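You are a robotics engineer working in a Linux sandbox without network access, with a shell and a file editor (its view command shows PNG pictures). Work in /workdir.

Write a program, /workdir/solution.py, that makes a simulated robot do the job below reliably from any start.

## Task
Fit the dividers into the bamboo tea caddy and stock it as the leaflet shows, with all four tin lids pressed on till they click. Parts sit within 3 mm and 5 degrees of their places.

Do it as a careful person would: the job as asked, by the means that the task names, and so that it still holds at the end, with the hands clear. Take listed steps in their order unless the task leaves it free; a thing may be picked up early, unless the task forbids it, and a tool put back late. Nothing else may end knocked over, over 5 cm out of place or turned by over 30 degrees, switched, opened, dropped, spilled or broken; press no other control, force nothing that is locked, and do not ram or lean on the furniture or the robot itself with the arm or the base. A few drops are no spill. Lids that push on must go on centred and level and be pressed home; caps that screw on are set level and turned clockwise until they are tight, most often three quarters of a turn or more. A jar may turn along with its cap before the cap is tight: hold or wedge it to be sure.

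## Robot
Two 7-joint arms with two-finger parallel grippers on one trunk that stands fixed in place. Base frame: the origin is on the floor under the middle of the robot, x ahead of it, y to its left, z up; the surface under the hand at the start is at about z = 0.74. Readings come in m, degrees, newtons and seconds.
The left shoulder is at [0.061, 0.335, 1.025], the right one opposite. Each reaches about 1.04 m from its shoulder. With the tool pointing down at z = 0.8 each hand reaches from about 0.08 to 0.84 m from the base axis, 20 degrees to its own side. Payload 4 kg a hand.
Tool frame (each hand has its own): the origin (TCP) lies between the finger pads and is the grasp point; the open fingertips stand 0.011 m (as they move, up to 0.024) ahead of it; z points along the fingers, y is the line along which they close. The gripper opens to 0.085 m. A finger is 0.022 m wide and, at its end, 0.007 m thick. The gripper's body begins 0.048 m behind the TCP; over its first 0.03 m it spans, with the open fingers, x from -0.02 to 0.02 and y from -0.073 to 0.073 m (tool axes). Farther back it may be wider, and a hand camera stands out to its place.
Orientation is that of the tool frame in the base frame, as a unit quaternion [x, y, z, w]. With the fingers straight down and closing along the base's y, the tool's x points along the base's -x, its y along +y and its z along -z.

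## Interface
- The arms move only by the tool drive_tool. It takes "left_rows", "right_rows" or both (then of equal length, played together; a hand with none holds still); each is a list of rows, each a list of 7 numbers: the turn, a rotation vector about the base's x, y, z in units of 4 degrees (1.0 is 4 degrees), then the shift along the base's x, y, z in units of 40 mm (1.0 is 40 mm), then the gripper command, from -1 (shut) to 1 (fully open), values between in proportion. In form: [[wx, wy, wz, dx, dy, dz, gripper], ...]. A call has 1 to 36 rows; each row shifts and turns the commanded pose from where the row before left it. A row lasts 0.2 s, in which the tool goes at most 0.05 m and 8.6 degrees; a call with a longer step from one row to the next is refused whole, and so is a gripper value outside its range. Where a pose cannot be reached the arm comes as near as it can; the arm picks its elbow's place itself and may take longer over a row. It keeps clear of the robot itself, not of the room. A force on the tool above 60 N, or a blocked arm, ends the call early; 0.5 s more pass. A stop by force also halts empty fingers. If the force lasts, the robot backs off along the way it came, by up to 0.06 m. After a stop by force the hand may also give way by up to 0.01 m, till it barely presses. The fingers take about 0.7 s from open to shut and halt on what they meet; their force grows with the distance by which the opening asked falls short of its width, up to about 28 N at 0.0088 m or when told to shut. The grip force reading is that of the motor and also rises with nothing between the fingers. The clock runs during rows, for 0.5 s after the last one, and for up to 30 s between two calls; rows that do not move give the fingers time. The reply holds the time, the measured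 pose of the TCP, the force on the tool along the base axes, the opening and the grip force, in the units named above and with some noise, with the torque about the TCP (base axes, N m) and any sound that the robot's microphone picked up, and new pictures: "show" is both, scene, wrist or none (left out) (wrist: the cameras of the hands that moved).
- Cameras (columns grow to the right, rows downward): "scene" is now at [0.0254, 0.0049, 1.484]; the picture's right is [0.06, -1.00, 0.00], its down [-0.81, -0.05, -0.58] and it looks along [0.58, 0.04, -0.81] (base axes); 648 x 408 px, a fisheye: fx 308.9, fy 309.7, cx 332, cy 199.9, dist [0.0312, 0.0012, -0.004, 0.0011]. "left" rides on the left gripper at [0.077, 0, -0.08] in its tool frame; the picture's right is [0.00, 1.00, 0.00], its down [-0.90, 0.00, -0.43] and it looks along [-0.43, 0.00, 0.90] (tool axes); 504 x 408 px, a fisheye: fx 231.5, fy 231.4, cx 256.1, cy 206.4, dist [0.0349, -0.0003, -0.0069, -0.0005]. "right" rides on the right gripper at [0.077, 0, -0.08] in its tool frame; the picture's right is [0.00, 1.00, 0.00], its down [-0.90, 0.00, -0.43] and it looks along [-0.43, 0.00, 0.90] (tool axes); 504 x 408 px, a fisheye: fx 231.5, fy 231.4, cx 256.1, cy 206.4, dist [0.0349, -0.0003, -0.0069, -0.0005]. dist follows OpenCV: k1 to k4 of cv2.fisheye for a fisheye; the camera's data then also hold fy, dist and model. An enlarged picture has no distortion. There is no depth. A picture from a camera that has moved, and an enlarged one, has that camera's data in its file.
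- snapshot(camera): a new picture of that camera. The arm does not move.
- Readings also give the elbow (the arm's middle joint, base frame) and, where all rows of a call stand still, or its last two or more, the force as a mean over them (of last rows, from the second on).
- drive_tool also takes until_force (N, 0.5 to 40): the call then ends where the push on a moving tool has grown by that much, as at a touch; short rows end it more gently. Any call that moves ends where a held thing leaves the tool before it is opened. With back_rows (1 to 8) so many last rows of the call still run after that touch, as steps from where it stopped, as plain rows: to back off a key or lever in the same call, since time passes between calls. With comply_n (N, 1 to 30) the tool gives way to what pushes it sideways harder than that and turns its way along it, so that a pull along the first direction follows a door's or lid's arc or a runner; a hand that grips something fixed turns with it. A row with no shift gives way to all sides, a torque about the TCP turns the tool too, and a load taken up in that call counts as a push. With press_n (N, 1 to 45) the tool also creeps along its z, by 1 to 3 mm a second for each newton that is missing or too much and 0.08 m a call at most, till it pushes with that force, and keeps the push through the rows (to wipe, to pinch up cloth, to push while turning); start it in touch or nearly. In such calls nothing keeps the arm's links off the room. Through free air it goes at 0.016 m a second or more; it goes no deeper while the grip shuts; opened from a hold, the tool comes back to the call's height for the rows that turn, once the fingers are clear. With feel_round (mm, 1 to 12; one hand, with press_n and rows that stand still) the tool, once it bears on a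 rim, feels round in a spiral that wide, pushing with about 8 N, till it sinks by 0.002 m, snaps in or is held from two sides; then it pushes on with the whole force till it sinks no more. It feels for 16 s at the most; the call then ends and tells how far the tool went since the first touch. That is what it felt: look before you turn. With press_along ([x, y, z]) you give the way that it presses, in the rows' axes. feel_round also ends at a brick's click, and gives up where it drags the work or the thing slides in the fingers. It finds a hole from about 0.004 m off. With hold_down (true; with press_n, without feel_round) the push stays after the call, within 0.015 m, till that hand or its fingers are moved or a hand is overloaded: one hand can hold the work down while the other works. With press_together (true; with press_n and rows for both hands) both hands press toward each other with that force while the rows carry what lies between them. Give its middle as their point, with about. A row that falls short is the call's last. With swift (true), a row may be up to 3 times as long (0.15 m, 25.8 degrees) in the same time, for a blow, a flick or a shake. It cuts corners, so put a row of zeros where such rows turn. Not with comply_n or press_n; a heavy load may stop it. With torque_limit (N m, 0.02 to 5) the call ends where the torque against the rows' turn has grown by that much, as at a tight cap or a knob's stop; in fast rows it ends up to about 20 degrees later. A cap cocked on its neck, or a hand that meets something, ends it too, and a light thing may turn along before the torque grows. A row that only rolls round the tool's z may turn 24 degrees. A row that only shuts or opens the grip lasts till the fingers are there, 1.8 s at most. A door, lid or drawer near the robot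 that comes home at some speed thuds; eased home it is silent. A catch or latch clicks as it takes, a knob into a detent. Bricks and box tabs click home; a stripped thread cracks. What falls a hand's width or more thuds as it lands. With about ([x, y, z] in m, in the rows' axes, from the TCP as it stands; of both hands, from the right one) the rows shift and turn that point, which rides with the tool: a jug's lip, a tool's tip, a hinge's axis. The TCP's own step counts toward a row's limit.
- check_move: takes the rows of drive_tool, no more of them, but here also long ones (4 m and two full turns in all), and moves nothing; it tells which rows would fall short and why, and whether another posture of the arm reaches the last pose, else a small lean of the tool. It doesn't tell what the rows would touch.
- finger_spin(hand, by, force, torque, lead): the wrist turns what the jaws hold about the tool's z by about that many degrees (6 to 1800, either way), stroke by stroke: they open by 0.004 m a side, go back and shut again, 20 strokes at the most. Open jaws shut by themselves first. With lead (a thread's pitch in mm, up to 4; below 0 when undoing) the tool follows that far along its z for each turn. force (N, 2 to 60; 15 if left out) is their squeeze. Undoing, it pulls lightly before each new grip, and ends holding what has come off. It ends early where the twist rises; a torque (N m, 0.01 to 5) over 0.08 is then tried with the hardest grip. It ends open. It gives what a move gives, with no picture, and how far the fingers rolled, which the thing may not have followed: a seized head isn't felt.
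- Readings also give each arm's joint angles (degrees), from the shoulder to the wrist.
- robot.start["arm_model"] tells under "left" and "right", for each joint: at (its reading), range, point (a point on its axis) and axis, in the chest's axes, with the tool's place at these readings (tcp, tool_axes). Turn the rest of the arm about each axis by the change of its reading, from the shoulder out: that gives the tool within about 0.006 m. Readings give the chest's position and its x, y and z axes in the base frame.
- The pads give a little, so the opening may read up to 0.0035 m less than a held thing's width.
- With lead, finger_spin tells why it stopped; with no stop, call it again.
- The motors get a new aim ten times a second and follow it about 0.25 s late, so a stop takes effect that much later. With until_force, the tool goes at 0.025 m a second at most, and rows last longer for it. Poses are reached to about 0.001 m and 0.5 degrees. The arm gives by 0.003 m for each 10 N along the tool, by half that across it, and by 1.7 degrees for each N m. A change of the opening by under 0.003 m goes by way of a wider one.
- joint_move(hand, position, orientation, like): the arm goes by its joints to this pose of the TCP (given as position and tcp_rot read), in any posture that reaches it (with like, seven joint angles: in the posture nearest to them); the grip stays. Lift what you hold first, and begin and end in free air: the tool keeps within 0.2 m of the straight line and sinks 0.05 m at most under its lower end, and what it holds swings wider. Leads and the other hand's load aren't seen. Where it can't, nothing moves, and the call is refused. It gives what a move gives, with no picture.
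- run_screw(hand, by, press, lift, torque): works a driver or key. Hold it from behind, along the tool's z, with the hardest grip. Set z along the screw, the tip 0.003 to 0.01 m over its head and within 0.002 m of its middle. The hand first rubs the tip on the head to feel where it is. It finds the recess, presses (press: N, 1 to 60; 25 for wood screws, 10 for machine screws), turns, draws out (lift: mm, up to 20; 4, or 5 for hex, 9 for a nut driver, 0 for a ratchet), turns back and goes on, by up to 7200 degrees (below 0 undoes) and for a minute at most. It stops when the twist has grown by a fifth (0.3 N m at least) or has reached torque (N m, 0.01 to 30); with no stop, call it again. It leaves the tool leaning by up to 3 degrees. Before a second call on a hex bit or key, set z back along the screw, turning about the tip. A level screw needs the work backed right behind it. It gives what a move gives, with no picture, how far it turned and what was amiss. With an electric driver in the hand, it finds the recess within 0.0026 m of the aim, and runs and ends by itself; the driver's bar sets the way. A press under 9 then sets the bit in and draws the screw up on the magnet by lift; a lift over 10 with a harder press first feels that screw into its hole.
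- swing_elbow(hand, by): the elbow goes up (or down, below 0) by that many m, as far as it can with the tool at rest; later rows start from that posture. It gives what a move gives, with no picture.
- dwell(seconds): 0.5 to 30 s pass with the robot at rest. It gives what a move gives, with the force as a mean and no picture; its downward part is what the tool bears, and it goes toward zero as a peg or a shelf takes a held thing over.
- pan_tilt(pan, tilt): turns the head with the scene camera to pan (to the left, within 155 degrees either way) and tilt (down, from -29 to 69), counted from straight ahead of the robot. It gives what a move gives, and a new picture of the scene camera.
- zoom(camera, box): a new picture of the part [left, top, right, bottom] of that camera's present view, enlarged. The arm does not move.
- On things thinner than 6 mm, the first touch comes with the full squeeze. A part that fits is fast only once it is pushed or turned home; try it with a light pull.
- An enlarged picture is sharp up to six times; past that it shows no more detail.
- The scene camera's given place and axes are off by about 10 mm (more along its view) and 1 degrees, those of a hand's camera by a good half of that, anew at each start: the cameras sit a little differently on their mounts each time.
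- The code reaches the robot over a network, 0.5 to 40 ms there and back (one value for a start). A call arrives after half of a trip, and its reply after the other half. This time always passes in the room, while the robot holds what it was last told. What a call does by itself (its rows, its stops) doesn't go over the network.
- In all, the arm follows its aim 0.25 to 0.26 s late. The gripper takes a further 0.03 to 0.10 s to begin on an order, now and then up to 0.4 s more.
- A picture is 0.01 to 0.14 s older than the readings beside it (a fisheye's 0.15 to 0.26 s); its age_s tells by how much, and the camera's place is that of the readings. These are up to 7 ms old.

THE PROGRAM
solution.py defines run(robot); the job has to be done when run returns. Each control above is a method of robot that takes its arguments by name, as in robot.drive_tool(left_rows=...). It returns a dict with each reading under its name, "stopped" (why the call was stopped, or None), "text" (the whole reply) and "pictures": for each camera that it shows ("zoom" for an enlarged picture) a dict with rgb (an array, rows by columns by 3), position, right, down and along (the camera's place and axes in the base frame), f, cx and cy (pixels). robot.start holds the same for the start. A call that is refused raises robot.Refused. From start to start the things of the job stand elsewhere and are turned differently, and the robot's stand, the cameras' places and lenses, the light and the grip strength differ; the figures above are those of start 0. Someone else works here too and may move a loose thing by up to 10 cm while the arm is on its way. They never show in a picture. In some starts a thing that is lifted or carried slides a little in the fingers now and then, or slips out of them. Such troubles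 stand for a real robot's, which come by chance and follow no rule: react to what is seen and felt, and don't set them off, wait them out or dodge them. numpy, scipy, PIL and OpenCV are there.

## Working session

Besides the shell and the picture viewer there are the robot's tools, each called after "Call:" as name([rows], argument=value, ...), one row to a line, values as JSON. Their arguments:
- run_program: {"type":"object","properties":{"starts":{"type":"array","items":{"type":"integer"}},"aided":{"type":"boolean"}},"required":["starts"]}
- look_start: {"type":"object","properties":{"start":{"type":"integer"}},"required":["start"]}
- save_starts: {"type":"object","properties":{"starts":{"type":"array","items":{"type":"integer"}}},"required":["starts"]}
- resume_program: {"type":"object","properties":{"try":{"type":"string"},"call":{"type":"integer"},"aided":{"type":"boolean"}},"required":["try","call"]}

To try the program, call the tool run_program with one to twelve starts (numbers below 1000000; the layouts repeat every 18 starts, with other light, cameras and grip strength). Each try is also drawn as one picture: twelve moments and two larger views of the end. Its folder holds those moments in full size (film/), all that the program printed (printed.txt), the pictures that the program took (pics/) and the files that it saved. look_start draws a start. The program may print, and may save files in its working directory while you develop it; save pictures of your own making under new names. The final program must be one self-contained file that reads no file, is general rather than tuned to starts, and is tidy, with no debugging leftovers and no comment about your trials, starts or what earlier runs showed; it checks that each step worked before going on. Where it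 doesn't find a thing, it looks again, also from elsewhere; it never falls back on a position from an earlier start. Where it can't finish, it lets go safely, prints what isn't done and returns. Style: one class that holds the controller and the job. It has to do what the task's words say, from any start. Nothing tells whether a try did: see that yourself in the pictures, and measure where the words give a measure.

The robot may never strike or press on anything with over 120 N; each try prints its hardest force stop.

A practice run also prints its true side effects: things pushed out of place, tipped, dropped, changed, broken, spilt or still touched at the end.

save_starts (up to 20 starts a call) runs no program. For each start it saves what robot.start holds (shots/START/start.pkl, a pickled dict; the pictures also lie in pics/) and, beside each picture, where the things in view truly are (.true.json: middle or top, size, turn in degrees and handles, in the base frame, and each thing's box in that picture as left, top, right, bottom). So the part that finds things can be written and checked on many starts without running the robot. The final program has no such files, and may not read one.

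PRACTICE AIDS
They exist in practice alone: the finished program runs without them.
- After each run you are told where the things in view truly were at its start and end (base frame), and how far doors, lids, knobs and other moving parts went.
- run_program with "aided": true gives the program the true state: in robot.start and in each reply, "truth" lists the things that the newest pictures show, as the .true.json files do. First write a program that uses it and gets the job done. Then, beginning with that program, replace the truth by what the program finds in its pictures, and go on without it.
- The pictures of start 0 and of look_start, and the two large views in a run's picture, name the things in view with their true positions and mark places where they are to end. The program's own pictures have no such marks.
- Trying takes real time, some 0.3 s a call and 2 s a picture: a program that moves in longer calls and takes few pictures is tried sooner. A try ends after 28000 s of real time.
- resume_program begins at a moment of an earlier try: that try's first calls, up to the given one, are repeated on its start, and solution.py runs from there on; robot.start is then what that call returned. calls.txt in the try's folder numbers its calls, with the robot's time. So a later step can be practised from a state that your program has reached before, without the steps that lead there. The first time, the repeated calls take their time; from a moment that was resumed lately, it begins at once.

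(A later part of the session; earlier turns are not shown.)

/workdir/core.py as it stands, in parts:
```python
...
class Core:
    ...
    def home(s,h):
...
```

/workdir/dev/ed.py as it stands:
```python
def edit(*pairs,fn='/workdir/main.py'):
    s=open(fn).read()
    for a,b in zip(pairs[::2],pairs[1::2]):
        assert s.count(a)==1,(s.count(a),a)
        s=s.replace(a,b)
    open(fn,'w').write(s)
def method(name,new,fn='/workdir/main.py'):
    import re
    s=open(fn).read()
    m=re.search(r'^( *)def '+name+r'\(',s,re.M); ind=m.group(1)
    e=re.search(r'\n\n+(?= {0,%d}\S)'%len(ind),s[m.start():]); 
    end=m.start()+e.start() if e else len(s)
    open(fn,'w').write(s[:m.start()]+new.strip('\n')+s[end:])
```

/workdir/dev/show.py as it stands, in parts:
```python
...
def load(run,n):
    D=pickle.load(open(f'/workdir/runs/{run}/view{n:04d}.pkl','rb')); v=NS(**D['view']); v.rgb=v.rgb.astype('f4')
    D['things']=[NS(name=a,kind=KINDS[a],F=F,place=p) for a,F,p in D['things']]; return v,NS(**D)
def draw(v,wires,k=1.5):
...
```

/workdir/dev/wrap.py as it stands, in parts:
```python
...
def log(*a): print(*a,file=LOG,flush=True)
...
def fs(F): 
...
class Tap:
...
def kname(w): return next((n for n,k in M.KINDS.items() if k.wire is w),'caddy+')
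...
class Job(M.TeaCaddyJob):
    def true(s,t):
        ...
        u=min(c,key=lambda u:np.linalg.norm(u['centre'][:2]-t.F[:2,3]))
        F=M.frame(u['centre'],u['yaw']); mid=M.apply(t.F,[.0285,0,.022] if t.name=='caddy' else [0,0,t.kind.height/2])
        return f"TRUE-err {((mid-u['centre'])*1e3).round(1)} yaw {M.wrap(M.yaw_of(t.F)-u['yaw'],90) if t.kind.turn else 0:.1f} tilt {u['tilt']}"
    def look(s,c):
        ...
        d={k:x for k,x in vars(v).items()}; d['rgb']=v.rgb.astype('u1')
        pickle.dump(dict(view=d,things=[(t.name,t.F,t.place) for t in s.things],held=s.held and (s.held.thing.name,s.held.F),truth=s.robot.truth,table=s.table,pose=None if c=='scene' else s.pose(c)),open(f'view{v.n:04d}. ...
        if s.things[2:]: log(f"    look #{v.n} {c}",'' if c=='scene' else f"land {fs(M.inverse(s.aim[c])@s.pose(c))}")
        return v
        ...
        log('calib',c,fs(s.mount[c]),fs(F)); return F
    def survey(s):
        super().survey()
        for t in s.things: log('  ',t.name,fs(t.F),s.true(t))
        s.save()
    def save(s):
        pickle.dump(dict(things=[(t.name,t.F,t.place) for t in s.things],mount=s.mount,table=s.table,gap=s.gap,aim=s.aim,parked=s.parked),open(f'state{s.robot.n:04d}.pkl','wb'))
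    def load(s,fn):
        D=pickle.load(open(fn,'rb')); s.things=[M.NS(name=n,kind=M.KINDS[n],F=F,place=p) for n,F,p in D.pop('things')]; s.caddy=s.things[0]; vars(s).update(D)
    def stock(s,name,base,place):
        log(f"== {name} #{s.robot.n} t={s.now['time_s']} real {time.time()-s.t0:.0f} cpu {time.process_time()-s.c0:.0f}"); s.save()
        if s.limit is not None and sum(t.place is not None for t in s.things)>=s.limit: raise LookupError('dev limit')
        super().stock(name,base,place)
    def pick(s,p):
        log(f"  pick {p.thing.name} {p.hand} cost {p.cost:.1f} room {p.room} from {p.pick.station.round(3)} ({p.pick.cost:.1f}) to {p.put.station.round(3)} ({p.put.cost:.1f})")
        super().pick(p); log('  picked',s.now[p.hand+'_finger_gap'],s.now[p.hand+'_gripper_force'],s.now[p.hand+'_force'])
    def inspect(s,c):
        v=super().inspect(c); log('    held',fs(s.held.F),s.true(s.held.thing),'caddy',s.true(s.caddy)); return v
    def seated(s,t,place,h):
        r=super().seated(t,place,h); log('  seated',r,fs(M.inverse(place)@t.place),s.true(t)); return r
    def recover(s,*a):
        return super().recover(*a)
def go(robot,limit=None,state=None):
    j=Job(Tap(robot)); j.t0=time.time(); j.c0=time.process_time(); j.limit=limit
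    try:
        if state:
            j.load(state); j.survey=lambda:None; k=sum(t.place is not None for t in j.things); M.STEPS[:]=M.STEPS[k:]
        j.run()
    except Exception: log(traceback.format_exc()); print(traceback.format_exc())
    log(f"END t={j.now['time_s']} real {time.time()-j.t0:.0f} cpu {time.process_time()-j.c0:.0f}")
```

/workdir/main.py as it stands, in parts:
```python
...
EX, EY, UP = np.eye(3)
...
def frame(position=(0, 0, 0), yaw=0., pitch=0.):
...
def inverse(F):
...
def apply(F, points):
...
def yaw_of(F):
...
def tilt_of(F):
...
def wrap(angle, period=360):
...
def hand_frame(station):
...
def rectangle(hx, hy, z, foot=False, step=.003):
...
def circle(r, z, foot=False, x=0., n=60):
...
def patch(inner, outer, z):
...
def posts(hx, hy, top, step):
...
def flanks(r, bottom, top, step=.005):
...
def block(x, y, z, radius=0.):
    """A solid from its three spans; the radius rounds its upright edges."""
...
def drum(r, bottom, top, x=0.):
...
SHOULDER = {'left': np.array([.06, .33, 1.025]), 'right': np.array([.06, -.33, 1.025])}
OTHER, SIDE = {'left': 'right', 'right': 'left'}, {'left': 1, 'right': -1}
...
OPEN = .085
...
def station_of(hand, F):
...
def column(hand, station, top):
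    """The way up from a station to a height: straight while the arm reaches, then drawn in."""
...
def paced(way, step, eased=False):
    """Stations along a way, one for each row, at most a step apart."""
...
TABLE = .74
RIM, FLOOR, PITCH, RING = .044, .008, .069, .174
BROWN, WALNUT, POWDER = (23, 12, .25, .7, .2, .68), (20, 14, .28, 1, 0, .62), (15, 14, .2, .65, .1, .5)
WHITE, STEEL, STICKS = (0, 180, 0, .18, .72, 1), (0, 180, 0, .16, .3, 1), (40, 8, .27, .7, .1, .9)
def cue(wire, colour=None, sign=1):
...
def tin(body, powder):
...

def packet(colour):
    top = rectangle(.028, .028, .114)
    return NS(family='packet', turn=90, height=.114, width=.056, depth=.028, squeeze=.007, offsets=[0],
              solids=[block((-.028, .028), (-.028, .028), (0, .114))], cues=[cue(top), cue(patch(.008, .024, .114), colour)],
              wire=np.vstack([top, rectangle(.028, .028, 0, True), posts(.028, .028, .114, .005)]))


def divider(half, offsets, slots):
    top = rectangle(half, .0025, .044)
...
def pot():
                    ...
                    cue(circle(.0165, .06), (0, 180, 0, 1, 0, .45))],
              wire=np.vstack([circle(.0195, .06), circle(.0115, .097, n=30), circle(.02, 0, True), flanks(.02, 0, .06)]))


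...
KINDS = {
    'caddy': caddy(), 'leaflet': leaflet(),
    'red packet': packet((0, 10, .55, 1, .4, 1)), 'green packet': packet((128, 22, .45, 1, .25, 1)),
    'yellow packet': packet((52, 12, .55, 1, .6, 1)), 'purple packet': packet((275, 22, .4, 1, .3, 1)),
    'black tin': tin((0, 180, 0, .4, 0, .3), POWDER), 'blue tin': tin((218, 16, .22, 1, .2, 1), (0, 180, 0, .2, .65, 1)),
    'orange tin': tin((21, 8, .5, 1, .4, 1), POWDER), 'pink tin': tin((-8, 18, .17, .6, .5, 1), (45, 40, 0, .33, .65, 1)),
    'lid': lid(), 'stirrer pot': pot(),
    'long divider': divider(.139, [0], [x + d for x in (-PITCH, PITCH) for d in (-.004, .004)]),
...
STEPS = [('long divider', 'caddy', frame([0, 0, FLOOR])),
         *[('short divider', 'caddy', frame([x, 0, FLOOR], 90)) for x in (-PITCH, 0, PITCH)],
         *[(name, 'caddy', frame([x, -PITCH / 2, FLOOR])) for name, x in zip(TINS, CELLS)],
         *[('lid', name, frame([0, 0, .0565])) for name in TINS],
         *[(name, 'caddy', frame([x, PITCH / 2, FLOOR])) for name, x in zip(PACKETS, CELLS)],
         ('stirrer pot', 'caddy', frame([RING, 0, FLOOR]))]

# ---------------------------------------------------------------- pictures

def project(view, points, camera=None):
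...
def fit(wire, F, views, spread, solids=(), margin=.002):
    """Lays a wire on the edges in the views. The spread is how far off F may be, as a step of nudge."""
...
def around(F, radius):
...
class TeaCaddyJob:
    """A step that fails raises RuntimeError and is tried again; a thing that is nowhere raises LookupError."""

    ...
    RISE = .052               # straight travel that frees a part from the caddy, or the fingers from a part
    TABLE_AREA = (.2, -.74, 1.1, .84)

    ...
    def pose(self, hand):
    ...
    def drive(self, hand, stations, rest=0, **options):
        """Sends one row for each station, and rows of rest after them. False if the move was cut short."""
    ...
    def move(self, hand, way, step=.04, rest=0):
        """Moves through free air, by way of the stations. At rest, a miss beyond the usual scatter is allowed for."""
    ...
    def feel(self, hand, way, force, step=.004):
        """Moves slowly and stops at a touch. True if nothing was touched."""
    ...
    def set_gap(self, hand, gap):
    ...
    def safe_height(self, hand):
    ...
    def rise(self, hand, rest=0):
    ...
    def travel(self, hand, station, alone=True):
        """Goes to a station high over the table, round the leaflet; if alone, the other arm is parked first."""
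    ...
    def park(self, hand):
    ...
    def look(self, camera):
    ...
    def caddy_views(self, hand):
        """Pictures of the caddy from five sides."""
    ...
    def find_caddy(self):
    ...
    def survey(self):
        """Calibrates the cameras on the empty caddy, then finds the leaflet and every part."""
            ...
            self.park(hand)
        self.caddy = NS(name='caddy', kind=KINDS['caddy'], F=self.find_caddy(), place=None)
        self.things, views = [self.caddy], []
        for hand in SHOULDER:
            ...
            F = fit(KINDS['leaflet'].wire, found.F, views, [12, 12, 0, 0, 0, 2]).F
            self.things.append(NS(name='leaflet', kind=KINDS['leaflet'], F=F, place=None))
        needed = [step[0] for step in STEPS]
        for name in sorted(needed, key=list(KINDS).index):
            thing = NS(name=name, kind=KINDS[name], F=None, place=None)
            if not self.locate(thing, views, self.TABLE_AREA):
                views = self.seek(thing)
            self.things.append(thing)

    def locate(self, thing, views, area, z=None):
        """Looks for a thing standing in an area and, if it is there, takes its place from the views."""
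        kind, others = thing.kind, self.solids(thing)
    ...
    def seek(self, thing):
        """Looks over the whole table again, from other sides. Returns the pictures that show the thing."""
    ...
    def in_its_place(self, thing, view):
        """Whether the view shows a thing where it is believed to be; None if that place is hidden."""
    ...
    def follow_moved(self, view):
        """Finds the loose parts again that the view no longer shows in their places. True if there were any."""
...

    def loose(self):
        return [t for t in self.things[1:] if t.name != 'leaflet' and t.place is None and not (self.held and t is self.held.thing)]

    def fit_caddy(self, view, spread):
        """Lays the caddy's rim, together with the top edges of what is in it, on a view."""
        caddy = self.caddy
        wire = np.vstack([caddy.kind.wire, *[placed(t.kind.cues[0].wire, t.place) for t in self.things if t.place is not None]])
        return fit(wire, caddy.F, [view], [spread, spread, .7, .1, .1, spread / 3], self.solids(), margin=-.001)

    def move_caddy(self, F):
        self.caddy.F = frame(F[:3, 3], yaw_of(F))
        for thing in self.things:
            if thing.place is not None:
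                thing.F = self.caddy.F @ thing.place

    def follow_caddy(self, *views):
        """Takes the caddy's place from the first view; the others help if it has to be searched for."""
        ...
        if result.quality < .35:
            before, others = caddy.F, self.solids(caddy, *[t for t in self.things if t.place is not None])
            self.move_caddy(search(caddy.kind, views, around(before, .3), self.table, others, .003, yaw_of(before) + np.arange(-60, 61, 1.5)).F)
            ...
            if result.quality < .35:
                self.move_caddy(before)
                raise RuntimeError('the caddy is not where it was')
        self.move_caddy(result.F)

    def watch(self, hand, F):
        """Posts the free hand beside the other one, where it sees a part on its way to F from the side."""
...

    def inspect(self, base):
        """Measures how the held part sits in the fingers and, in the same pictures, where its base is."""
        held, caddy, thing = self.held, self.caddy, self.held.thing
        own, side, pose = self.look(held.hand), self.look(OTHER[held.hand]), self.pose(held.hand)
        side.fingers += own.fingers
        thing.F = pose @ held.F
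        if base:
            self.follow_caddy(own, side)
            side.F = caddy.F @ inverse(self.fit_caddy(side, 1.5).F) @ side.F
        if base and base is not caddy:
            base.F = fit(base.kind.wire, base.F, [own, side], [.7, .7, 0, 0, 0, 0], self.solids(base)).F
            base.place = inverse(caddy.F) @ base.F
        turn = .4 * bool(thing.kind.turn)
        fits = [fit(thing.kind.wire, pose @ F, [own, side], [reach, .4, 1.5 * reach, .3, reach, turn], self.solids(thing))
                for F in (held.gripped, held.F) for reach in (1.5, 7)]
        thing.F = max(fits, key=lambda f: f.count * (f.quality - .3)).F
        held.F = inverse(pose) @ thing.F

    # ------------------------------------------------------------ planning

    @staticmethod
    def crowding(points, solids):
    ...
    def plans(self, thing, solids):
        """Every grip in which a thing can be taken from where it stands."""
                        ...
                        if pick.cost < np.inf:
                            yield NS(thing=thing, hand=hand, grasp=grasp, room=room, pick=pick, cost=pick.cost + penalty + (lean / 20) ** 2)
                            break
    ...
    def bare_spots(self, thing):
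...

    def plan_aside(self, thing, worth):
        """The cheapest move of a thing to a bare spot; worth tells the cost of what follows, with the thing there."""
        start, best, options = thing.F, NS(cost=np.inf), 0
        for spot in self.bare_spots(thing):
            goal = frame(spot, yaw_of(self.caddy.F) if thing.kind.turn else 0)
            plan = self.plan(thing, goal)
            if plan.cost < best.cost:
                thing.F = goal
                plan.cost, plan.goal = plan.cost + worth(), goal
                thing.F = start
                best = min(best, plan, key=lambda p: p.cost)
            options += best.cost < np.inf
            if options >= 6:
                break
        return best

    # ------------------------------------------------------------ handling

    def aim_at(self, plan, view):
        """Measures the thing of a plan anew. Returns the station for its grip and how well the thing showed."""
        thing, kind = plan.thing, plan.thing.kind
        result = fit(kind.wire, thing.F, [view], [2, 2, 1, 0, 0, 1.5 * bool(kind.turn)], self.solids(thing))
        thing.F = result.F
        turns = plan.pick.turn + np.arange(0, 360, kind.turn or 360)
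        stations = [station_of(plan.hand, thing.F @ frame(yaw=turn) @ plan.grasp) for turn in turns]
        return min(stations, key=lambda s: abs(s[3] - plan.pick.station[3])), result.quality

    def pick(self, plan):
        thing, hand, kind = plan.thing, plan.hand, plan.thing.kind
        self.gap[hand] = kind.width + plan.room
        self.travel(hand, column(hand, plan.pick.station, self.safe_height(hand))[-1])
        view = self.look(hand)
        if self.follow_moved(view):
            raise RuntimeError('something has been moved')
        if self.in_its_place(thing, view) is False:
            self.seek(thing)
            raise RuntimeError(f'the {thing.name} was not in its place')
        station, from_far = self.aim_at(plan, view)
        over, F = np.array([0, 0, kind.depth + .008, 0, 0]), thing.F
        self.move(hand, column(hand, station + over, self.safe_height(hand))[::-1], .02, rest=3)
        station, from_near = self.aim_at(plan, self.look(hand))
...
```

```bash
cd /workdir && cat > tmp/e.py <<'EOF'
import sys,re; sys.path.insert(0,'dev')
from ed import *
method('packet','''
def packet(colour):
    half, height = .0274, .115
    top = rectangle(half, half, height)
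    return NS(family='packet', turn=90, height=height, width=.056, depth=.028, squeeze=.007, offsets=[0],
              solids=[block((-.028, .028), (-.028, .028), (0, height))], cues=[cue(top), cue(patch(.008, .024, height), colour)],
              wire=np.vstack([top, rectangle(half, half, 0, True), posts(half, half, height, .005)]))
''')
method('lid','''
def lid(family='lid', z=0.):
    top = circle(.0285, z + .0075)
    return NS(family=family, turn=0, height=z + .023, width=.018, depth=.0125, squeeze=.01, offsets=[0],
              solids=[drum(.0285, 0, z + .0075), drum(.009, z + .0075, z + .023)],
              cues=[cue(top), cue(circle(.009, z + .02)), cue(patch(.002, .006, z + .02), BROWN), cue(patch(.018, .025, z + .0075), STEEL)],
              wire=np.vstack([top, flanks(.009, z + .01, z + .021, .002)]))
''')
edit("wire=np.vstack([circle(.0195, .06), circle(.0115, .097, n=30), circle(.02, 0, True), flanks(.02, 0, .06)]))",
     "wire=np.vstack([circle(.019, .06), circle(.0115, .097, n=30), circle(.0197, 0, True), flanks(.0197, 0, .06)]))",
"RIM, FLOOR, PITCH, RING = .044, .008, .069, .174","RIM, FLOOR, PITCH, RING, LID_SEAT = .044, .008, .069, .174, .0565",
"frame([0, 0, .0565])","frame([0, 0, LID_SEAT])",
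"'lid': lid(), 'stirrer pot'","'lid': lid(), 'shut tin': lid('tin', LID_SEAT), 'stirrer pot'",
"""                self.move_caddy(before)
                raise RuntimeError('the caddy is not where it was')""","""                self.move_caddy(before)
                raise RuntimeError('the caddy is not where it was')""",
"""    def loose(self):
""","""    def stocked(self):
        return [t for t in self.things if t.place is not None]

    def loose(self):
""",
"for t in self.things if t.place is not None]])","for t in self.stocked()]])",
"""        for thing in self.things:
            if thing.place is not None:
                thing.F = self.caddy.F @ thing.place
""","""        for thing in self.stocked():
            thing.F = self.caddy.F @ thing.place
""","self.solids(caddy, *[t for t in self.things if t.place is not None])","self.solids(caddy, *self.stocked())",
"""        self.caddy = NS(name='caddy', kind=KINDS['caddy'], F=self.find_caddy(), place=None)
""","""        self.caddy = new_thing('caddy', self.find_caddy())
""","NS(name='leaflet', kind=KINDS['leaflet'], F=F, place=None)","new_thing('leaflet', F)",
"NS(name=name, kind=KINDS[name], F=None, place=None)","new_thing(name)",
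"""            self.things.append(thing)

    def locate""","""            self.things.append(thing)
        return True

    def locate""",
"""# ---------------------------------------------------------------- pictures
""",'''def new_thing(name, F=None):
    """F is where it stands. Once it is in the caddy, place is where it sits there and goal where it belongs."""
    return NS(name=name, kind=KINDS[name], F=F, place=None, goal=None)


# ---------------------------------------------------------------- pictures
''')
s=open('main.py').read()
i=s.index("    def plan_aside(")
s=s[:i]+'''    def plan_aside(self, thing, worth):
        """The cheapest move of a thing to a bare spot; worth tells the cost of what follows, with the thing there."""
        start, best, options = thing.F, NS(cost=np.inf), 0
        for spot in self.bare_spots(thing):
            goal = frame(spot, yaw_of(self.caddy.F) if thing.kind.turn else 0)
            plan = self.plan(thing, goal)
            if plan.cost < best.cost:
                thing.F = goal
                plan.cost, plan.aside = plan.cost + worth(), goal
                thing.F = start
                best = min(best, plan, key=lambda p: p.cost)
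            options += best.cost < np.inf
            if options >= 6:
                break
        return best

    def ways_out(self, thing, solids):
        return min((p.cost for p in self.plans(thing, solids)), default=np.inf)

    def moves(self, parts, goal):
        """The moves that get one of the parts nearer to a goal, in the order in which they are preferred."""
        movable = [t for t in self.loose() if t.kind.family != 'divider']
        in_place = [(goal, s) for s in parts[0].kind.solids]
        for other in movable:        # a part that this one would shut in is taken out first
            solids = self.solids(other)
            if other.name != parts[0].name and not any(self.plans(other, solids + in_place)) and any(self.plans(other, solids)):
                yield self.plan_aside(other, lambda: self.ways_out(other, solids + in_place))
        yield min((self.plan(thing, goal) for thing in parts), key=lambda p: p.cost)
        for thing in parts:          # a part that no grip takes all the way is set down in between
            if thing.kind.family != 'divider' and any(self.plans(thing, self.solids(thing))):
                yield self.plan_aside(thing, lambda: self.plan(thing, goal).cost)
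        for thing in parts:          # a neighbour that is in the way is set aside
            for other in sorted(movable, key=lambda t: np.linalg.norm((t.F - thing.F)[:2, 3]))[:5]:
                if other is not thing and self.ways_out(thing, self.solids(thing, other)) < self.ways_out(thing, self.solids(thing)):
                    yield self.plan_aside(other, lambda: self.ways_out(thing, self.solids(thing)))

    # ------------------------------------------------------------ handling

    def aim_at(self, plan, view):
        """Measures the thing of a plan anew. Returns the station for its grip and how well the thing showed."""
        thing, kind = plan.thing, plan.thing.kind
        result = fit(kind.wire, thing.F, [view], [2, 2, 1, 0, 0, 1.5 * bool(kind.turn)], self.solids(thing))
        thing.F = result.F
        turns = plan.pick.turn + np.arange(0, 360, kind.turn or 360)
        stations = [station_of(plan.hand, thing.F @ frame(yaw=turn) @ plan.grasp) for turn in turns]
        return min(stations, key=lambda s: abs(s[3] - plan.pick.station[3])), result.quality

    def grip(self, plan):
        """Closes the fingers on the thing of a plan, after a look from afar and one from close by."""
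        thing, hand, kind = plan.thing, plan.hand, plan.thing.kind
        self.gap[hand] = kind.width + plan.room
        self.travel(hand, column(hand, plan.pick.station, self.safe_height(hand))[-1])
        view = self.look(hand)
        if thing.place is not None:
            self.follow_caddy(view)
        elif self.follow_moved(view):
            raise RuntimeError('something has been moved')
        elif self.in_its_place(thing, view) is False:
            self.seek(thing)
            raise RuntimeError(f'the {thing.name} was not in its place')
        station, from_far = self.aim_at(plan, view)
        over, F = np.array([0, 0, kind.depth + .008, 0, 0]), thing.F
        self.move(hand, column(hand, station + over, self.safe_height(hand))[::-1], .02, rest=3)
        station, from_near = self.aim_at(plan, self.look(hand))
        if from_near < .45 * from_far:
            thing.F = F
            raise RuntimeError(f'the {thing.name} is no longer under the hand')
        if not self.feel(hand, [station + .8 * over, station], 6) and self.pose(hand)[2, 3] > station[2] + .004:
            raise RuntimeError(f'the fingers met something beside the {thing.name}')
        self.set_gap(hand, kind.width - kind.squeeze)
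        least, origin = max(kind.width - .0045, .002), hand_frame(station) @ inverse(plan.grasp)
        if not least < self.now[hand + '_finger_gap'] < kind.width + .004:
            raise RuntimeError(f'the fingers missed the {thing.name}')
        F = inverse(self.pose(hand)) @ origin
        F = frame([F[0, 3], 0, F[2, 3]], pitch=np.degrees(np.arcsin(F[0, 2])))
        thing.place = None
        self.held = NS(thing=thing, hand=hand, F=F, gripped=F, least_gap=least, origin=origin,
                       skin=apply(F, np.vstack([skin(s, .01) for s in kind.solids])))

    def held_frame(self):
        return self.pose(self.held.hand) @ self.held.F

    def station_for(self, F):
        """The station that brings the held part to F."""
        return station_of(self.held.hand, F @ inverse(self.held.F))

    def put(self, base, place):
        """Carries the held part to a place in the frame of its base, or, with no base, to a place on the table."""
        thing, hand = self.held.thing, self.held.hand
        fitting = thing.kind.family if base else None

        def target(height=0.):
            return (base.F @ place if base else place) @ frame(height * UP)

        self.move(hand, [self.station(hand) + [0, 0, .015, 0, 0]], .008)
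        self.travel(hand, column(hand, self.station_for(target()), self.safe_height(hand))[-1])
        self.watch(OTHER[hand], target())
        self.inspect(base)
        entry = .02 if fitting in (None, 'lid') else self.RISE
        self.move(hand, column(hand, self.station_for(target(entry)), self.safe_height(hand))[::-1], .02, rest=3)
        for _ in range(4):
            self.inspect(base)
            self.move(hand, [self.station_for(target(entry - .004))], .004)
            if fitting == 'divider':
                self.slot_in(hand, target())
            elif self.feel(hand, [self.station_for(target(.01))], 5):
                self.feel(hand, [self.station_for(target(-.008))], 4, .0015)
            left = (self.held_frame() - target())[2, 3]
            if left < (.004 if fitting in ('divider', 'lid') else .012) and (fitting != 'lid' or self.press_on(base)):
                return
            self.move(hand, [self.station(hand) + [0, 0, .01, 0, 0], self.station_for(target(entry))], .01, rest=3)
        raise RuntimeError(f'the {thing.name} does not go in')

    def slot_in(self, hand, target):
        """Dips one end of a divider into its groove, slides it home there, levels it and pushes it down."""
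        half, rim = self.held.thing.kind.solids[0].half[0], RIM - FLOOR
        dip = np.degrees(.011 / 2 / half)

        def at(along, height, pitch):
            return self.station_for(target @ frame([half + along, 0, height], pitch=pitch) @ frame([-half, 0, 0]))

        self.move(hand, [at(-.002, rim + .01, dip)], .003)
        if not self.feel(hand, [at(-.002, rim - .006, dip)], 7, .003):
            return
        self.drive(hand, paced([self.station(hand), at(.001, rim - .006, dip)], .0015))
        if self.feel(hand, [at(.001, rim - .007, 0), at(.001, .005, 0)], 12, .003):
            self.feel(hand, [at(.0005, -.005, 0)], 8, .0015)

    def press_on(self, tin):
        """Presses the held lid home. True if it clicked; the hand then holds the shut tin."""
        held = self.held
        for force in (22, 20):
            self.feel(held.hand, [self.station(held.hand) - [0, 0, .015, 0, 0]], force, .0015)
            if any(sound in self.now.get('heard', '') for sound in ('snap', 'click')):
                self.things = [t for t in self.things if t is not held.thing]
                tin.kind, tin.place = KINDS['shut tin'], None
                held.thing, held.origin = tin, tin.F
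                held.F = held.gripped = held.F @ frame(-LID_SEAT * UP)
                return True
        return False

    def settle(self):
        """Sets the held part down anew in its compartment until the readings have it in the middle."""
        thing, hand, lead = self.held.thing, self.held.hand, np.zeros(3)
        goal = self.caddy.F @ thing.goal
        turn = yaw_of(self.held_frame()) - yaw_of(goal)
        for attempt in range(5):
            F = self.held_frame()
            miss, askew = (F - goal)[:3, 3] * [1, 1, 0], wrap(yaw_of(F) - yaw_of(goal), thing.kind.turn or 1)
            if np.linalg.norm(miss) < .0007 + .0001 * attempt and abs(askew) < 1.5:
                return
            lead -= .4 * miss * bool(attempt)
            station = self.station_for(frame([*(goal[:3, 3] + lead)[:2], F[2, 3]], yaw_of(F) - askew))
            self.move(hand, [self.station(hand) + [0, 0, .004, 0, 0], station + [0, 0, .004, 0, 0]], .003)
            self.feel(hand, [station - [0, 0, .008, 0, 0]], 3, .0015)

    def release(self):
        thing, hand, F, self.held = self.held.thing, self.held.hand, self.held_frame(), None
        thing.F = frame(F[:3, 3], yaw_of(F))
        self.set_gap(hand, thing.kind.width + .012)
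        self.move(hand, [self.station(hand) + [0, 0, thing.kind.depth + .005, 0, 0]], .012)
        self.rise(hand, rest=3)

    def leave_in_caddy(self):
        """Centres the held part and lets go of it. Returns how far it then is off its place."""
        thing, hand = self.held.thing, self.held.hand
        if thing.kind.family in ('tin', 'packet'):
            self.settle()
        self.release()
        view = self.look(hand)
        self.follow_caddy(view)
        return self.misfit(thing, [view])

    def misfit(self, thing, views):
        """Measures how far a part is off its goal, a degree counting as 0.6 mm; infinite if it is not down in it."""
        kind = thing.kind
        result = fit(kind.wire, thing.F, views, [2, 2, 1.5, .5, .5, 2 * bool(kind.turn)], self.solids(thing))
        found = inverse(self.caddy.F) @ result.F
        error = inverse(thing.goal) @ found
        off = max(np.hypot(*error[:2, 3]), abs(wrap(yaw_of(error), kind.turn or 1)) * .0006)
        if result.quality < .2 or abs(error[2, 3]) > .004 or off > (.0035 if kind.family == 'divider' else .007):
            thing.F, thing.place = result.F, None
            return np.inf
        thing.place = frame([*found[:2, 3], thing.goal[2, 3]], yaw_of(found))
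        thing.F = self.caddy.F @ thing.place
        return off

    def recover(self):
        """Clears up after a move that failed: a part still held goes back, and one that slipped out is found again."""
        if self.held:
            self.put(None, self.held.origin)
            self.release()
        for hand in set(self.aim) - self.parked:
            if self.station(hand)[2] < self.safe_height(hand) - .005:
                self.set_gap(hand, max(self.gap[hand], min(self.now[hand + '_finger_gap'] + .012, self.gap[hand] + .022)))
                self.rise(hand, rest=3)
        if self.lost:
            thing, hand = self.lost.thing, self.lost.hand
            self.set_gap(hand, OPEN)
            if not self.locate(thing, [self.look(hand)], around(thing.F, .15 + thing.kind.solids[0].half[0])):
                self.seek(thing)
            self.lost = None

    # ------------------------------------------------------------ the steps

    def persist(self, attempt, tries):
        """Repeats an attempt until it returns True."""
        for _ in range(tries):
            try:
                self.recover()
                if attempt():
                    return
            except RuntimeError as trouble:
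                print(f'Trying again: {trouble}.')
        raise LookupError(f'{tries} tries failed')

    def stock(self, parts, base, place):
        """Brings one of the parts to a place in the frame of its base."""
        def attempt():
            plan = next((p for p in self.moves(parts, base.F @ place) if p.cost < np.inf), None)
            if plan is None:
                raise LookupError(f'there is no way to bring the {parts[0].name}')
            self.grip(plan)
            if plan.aside is not None:
                self.put(None, plan.aside @ frame(yaw=plan.put.turn))
                return self.release()
            plan.thing.goal = place
            self.put(base, place @ frame(yaw=plan.put.turn))
            parts[:] = [plan.thing]
            return self.leave_in_caddy() < np.inf or plan.thing.kind.family == 'lid'

        self.persist(attempt, 12)

    def review(self):
        """Looks at the stocked caddy from all round and corrects what is off its place. True if nothing was."""
        caddy = self.caddy
        views = self.caddy_views(min(SHOULDER, key=lambda hand: np.linalg.norm(caddy.F[:3, 3] - SHOULDER[hand])))
        self.follow_caddy(*views[::-1])
        self.move_caddy(fit(caddy.kind.wire, caddy.F, views, [1.5, 1.5, .7, .1, .1, .5], self.solids(caddy)).F)
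        misfits = [(t, self.misfit(t, views)) for t in self.things if t.goal is not None and t.kind.family != 'divider']
        for thing, off in misfits:
            if off == np.inf:
                self.stock([thing], caddy, thing.goal)
            elif off > self.ALLOWED and thing.kind.family != 'pot':
                plan = self.plan(thing, thing.F)
                if plan.cost < np.inf:
                    self.grip(plan)
                    self.leave_in_caddy()
        return all(off <= self.ALLOWED for _, off in misfits)

    def stand_clear(self):
        """Sets down what a hand still holds and parks both arms."""
        try:
            self.lost = None
            self.recover()
        except (RuntimeError, self.robot.Refused):
            if self.held:
                self.feel(self.held.hand, [self.station(self.held.hand) - [0, 0, self.held_frame()[2, 3] - self.table + .005, 0, 0]], 5)
                self.release()
        for hand in SHOULDER:
            self.park(hand)

    def run(self):
        to_do = [name for name, _, _ in STEPS] + ['the last check']
        try:
            self.persist(self.survey, 3)
            for name, base, place in STEPS:
                self.stock([t for t in self.loose() if t.name == name], next(t for t in self.things if t.name == base), place)
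                to_do.pop(0)
            self.persist(self.review, 4)
        except (LookupError, self.robot.Refused) as trouble:
            print(f'Stopped: {trouble}. Not done:', ', '.join(to_do))
        self.stand_clear()


def run(robot):
    TeaCaddyJob(robot).run()
'''
s=s.replace("        turn = yaw_of(self.held_frame()) - yaw_of(goal)\n","")
s=s.replace("pick=pick, cost=pick.cost + penalty","pick=pick, aside=None, cost=pick.cost + penalty")
s=s.replace("    TABLE_AREA = (","    ALLOWED = .002            # a part that is farther off its place is centred again\n    TABLE_AREA = (")
open('main.py','w').write(s)
s=open('dev/wrap.py').read()
i=s.index("    def survey(s):")
s=s[:i]+'''    def survey(s):
        if s.state: return True
        super().survey()
        for t in s.things: log('  ',t.name,fs(t.F),s.true(t))
        return True
    def save(s):
        pickle.dump(dict(things=dump(s.things),mount=s.mount,table=s.table,gap=s.gap,aim=s.aim,parked=s.parked),open(f'state{s.robot.n:04d}.pkl','wb'))
    def load(s,fn):
        D=pickle.load(open(fn,'rb')); s.things=undump(D.pop('things')); s.caddy=s.things[0]; vars(s).update(D)
    def head(s,name): log(f"== {name} #{s.robot.n} t={s.now['time_s']} real {time.time()-s.t0:.0f} cpu {time.process_time()-s.c0:.0f}"); s.save()
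    def stock(s,parts,base,place):
        s.head(parts[0].name)
        if s.limit is not None and s.done()>=s.limit: raise LookupError('dev limit')
        super().stock(parts,base,place)
    def done(s): return sum((t.place is not None)+(t.kind is M.KINDS['shut tin']) for t in s.things)
    def review(s):
        s.head('review'); r=super().review(); log('  FINAL',final(s.robot.truth)); return r
    def grip(s,p):
        log(f"  pick {p.thing.name} {p.hand} cost {p.cost:.1f} room {p.room} from {p.pick.station.round(3)} ({p.pick.cost:.1f}) to {p.put.station.round(3)} ({p.put.cost:.1f})",'ASIDE' if p.aside is not None else '')
        super().grip(p); log('  picked',s.now[p.hand+'_finger_gap'],s.now[p.hand+'_gripper_force'],s.now[p.hand+'_force'])
    def inspect(s,c):
        super().inspect(c); d=M.inverse(s.held.gripped)@s.held.F
        log('    held',fs(d),s.true(s.held.thing),'caddy',s.true(s.caddy),'SLID' if np.linalg.norm(d[:3,3])>.003 or M.tilt_of(d)>2.5 else '')
    def settle(s):
        n=s.robot.n; super().settle(); log('    settle',(s.robot.n-n)//2,((s.held_frame()-s.caddy.F@s.held.thing.goal)[:3,3]*1e3).round(1))
    def misfit(s,t,views):
        r=super().misfit(t,views); log(f'  misfit {t.name} {r*1e3:.1f}',fs(M.inverse(s.caddy.F@t.goal)@t.F),s.true(t)); return r
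def dump(T): return [(t.name,t.F,t.place,t.goal,kname(t.kind.wire)) for t in T]
def undump(T): return [M.NS(name=n,kind=M.KINDS[k],F=F,place=p,goal=g) for n,F,p,g,k in T]
def final(T):
    """true errors of tins and packets, in the frame of the dividers"""
    try:
        c=[u for u in T if 'caddy' in u['name']][0]; L=[u for u in T if 'long' in u['name']][0]
        C=M.frame(c['centre'],c['yaw'])@M.frame([-.0285,0,0]); out=[]
        for n,b,p in STEPS0[4:]:
            u=[u for u in T if n.split()[0] in u['name'] and n!='lid']
            if u: out.append(n[:3]+str(((M.apply(M.inverse(C),u[0]['centre'])-p[:3,3])[:2]*1e3).round(1)))
        return ' '.join(out)
    except Exception as e: return repr(e)
STEPS0=list(M.STEPS)
def go(robot,limit=None,state=None):
    j=Job(Tap(robot)); j.t0=time.time(); j.c0=time.process_time(); j.limit=limit; j.state=state
    try:
        if state: j.load(state); M.STEPS[:]=M.STEPS[j.done():]
        j.run()
    except Exception: log(traceback.format_exc()); print(traceback.format_exc())
    log(f"END t={j.now['time_s']} real {time.time()-j.t0:.0f} cpu {time.process_time()-j.c0:.0f}")
'''
s=s.replace("things=[(t.name,t.F,t.place) for t in s.things],held","things=dump(s.things),held")
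s=s.replace("t.name=='caddy' else [0,0,t.kind.height/2])","t.name=='caddy' else [0,0,M.KINDS[t.name].height/2])")
open('dev/wrap.py','w').write(s)
edit("D['things']=[NS(name=a,kind=KINDS[a],F=F,place=p) for a,F,p in D['things']]","D['things']=[NS(name=t[0],kind=KINDS[t[4] if len(t)>3 else t[0]],F=t[1],place=t[2],goal=t[3] if len(t)>3 else None) for t in D['things']]",fn='/workdir/dev/show.py')
EOF
python tmp/e.py && python -c "import main" && python -m pyflakes main.py 2>/dev/null; grep -n "def plan(self" -A10 main.py; cat > dev/sum.sh <<'EOF'
#!/bin/bash
# sum.sh RUN : notable lines of all starts of a run
for d in /workdir/runs/$1*; do echo "#### $(basename $d)"; awk '/^==/{h=$0;next} /!!|SLID|ASIDE|misfit.* (inf|[2-9]\.[0-9]) \[|Trace|Error|FINAL|END|thud/{if(h){print substr(h,1,26);h=""} print}' $d/dev.txt | sed 's/ caddy TRUE.*tilt [0-9]*//' | cut -c1-${2:-200} | uniq | head -${3:-30}; done
EOF
```

```text
870:    def plan(self, thing, goal, *without):
871-        """The cheapest single move of a thing to a goal."""
872-        solids, best = self.solids(thing, *without), NS(cost=np.inf)
873-        for plan in sorted(self.plans(thing, solids), key=lambda p: p.cost):
874-            if plan.cost < best.cost:
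875-                plan.put = self.approach(thing, goal, plan.hand, plan.grasp, .012, solids)
876-                plan.cost += plan.put.cost
877-                best = min(best, plan, key=lambda p: p.cost)
878-        return best
879-
880-    def bare_spots(self, thing):
```

```bash
cd /workdir && cat > tmp/e.py <<'EOF'
import sys,re; sys.path.insert(0,'dev')
from ed import *
edit("def plan(self, thing, goal, *without):","def plan(self, thing, goal):","self.solids(thing, *without), NS","self.solids(thing), NS",
"""        self.watch(OTHER[hand], target())
        self.inspect(base)
        entry = .02 if fitting in (None, 'lid') else self.RISE
""","""        if base:
            self.watch(OTHER[hand], target())
        self.inspect(base)
        entry = .02 if fitting == 'lid' else self.RISE
""",
"""        def attempt():
            plan = next(""","""        def attempt():
            if base.kind is KINDS['shut tin']:
                return True
            plan = next(""",
"return self.leave_in_caddy() < np.inf or plan.thing.kind.family == 'lid'","return self.leave_in_caddy() < np.inf")
method('inspect','''
    def inspect(self, base):
        """Measures how the held part sits in the fingers and, in the same pictures, where its base is."""
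        held, caddy, thing = self.held, self.caddy, self.held.thing
        views, pose = [self.look(held.hand)], self.pose(held.hand)
        thing.F = pose @ held.F
        if base:
            side = self.look(OTHER[held.hand])
            side.fingers += views[0].fingers
            views.append(side)
            self.follow_caddy(*views)
            side.F = caddy.F @ inverse(self.fit_caddy(side, 1.5).F) @ side.F
        if base and base is not caddy:
            base.F = fit(base.kind.wire, base.F, views, [.7, .7, 0, 0, 0, 0], self.solids(base)).F
            base.place = inverse(caddy.F) @ base.F
        turn = .4 * bool(thing.kind.turn)
        fits = [fit(thing.kind.wire, pose @ F, views, [reach, .4, 1.5 * reach, .3, reach, turn], self.solids(thing))
                for F in (held.gripped, held.F) for reach in (1.5, 7)]
        thing.F = max(fits, key=lambda f: f.count * (f.quality - .3)).F
        held.F = inverse(pose) @ thing.F
''')
EOF
python tmp/e.py && python -c "import main"
```

```text
(no output)
```

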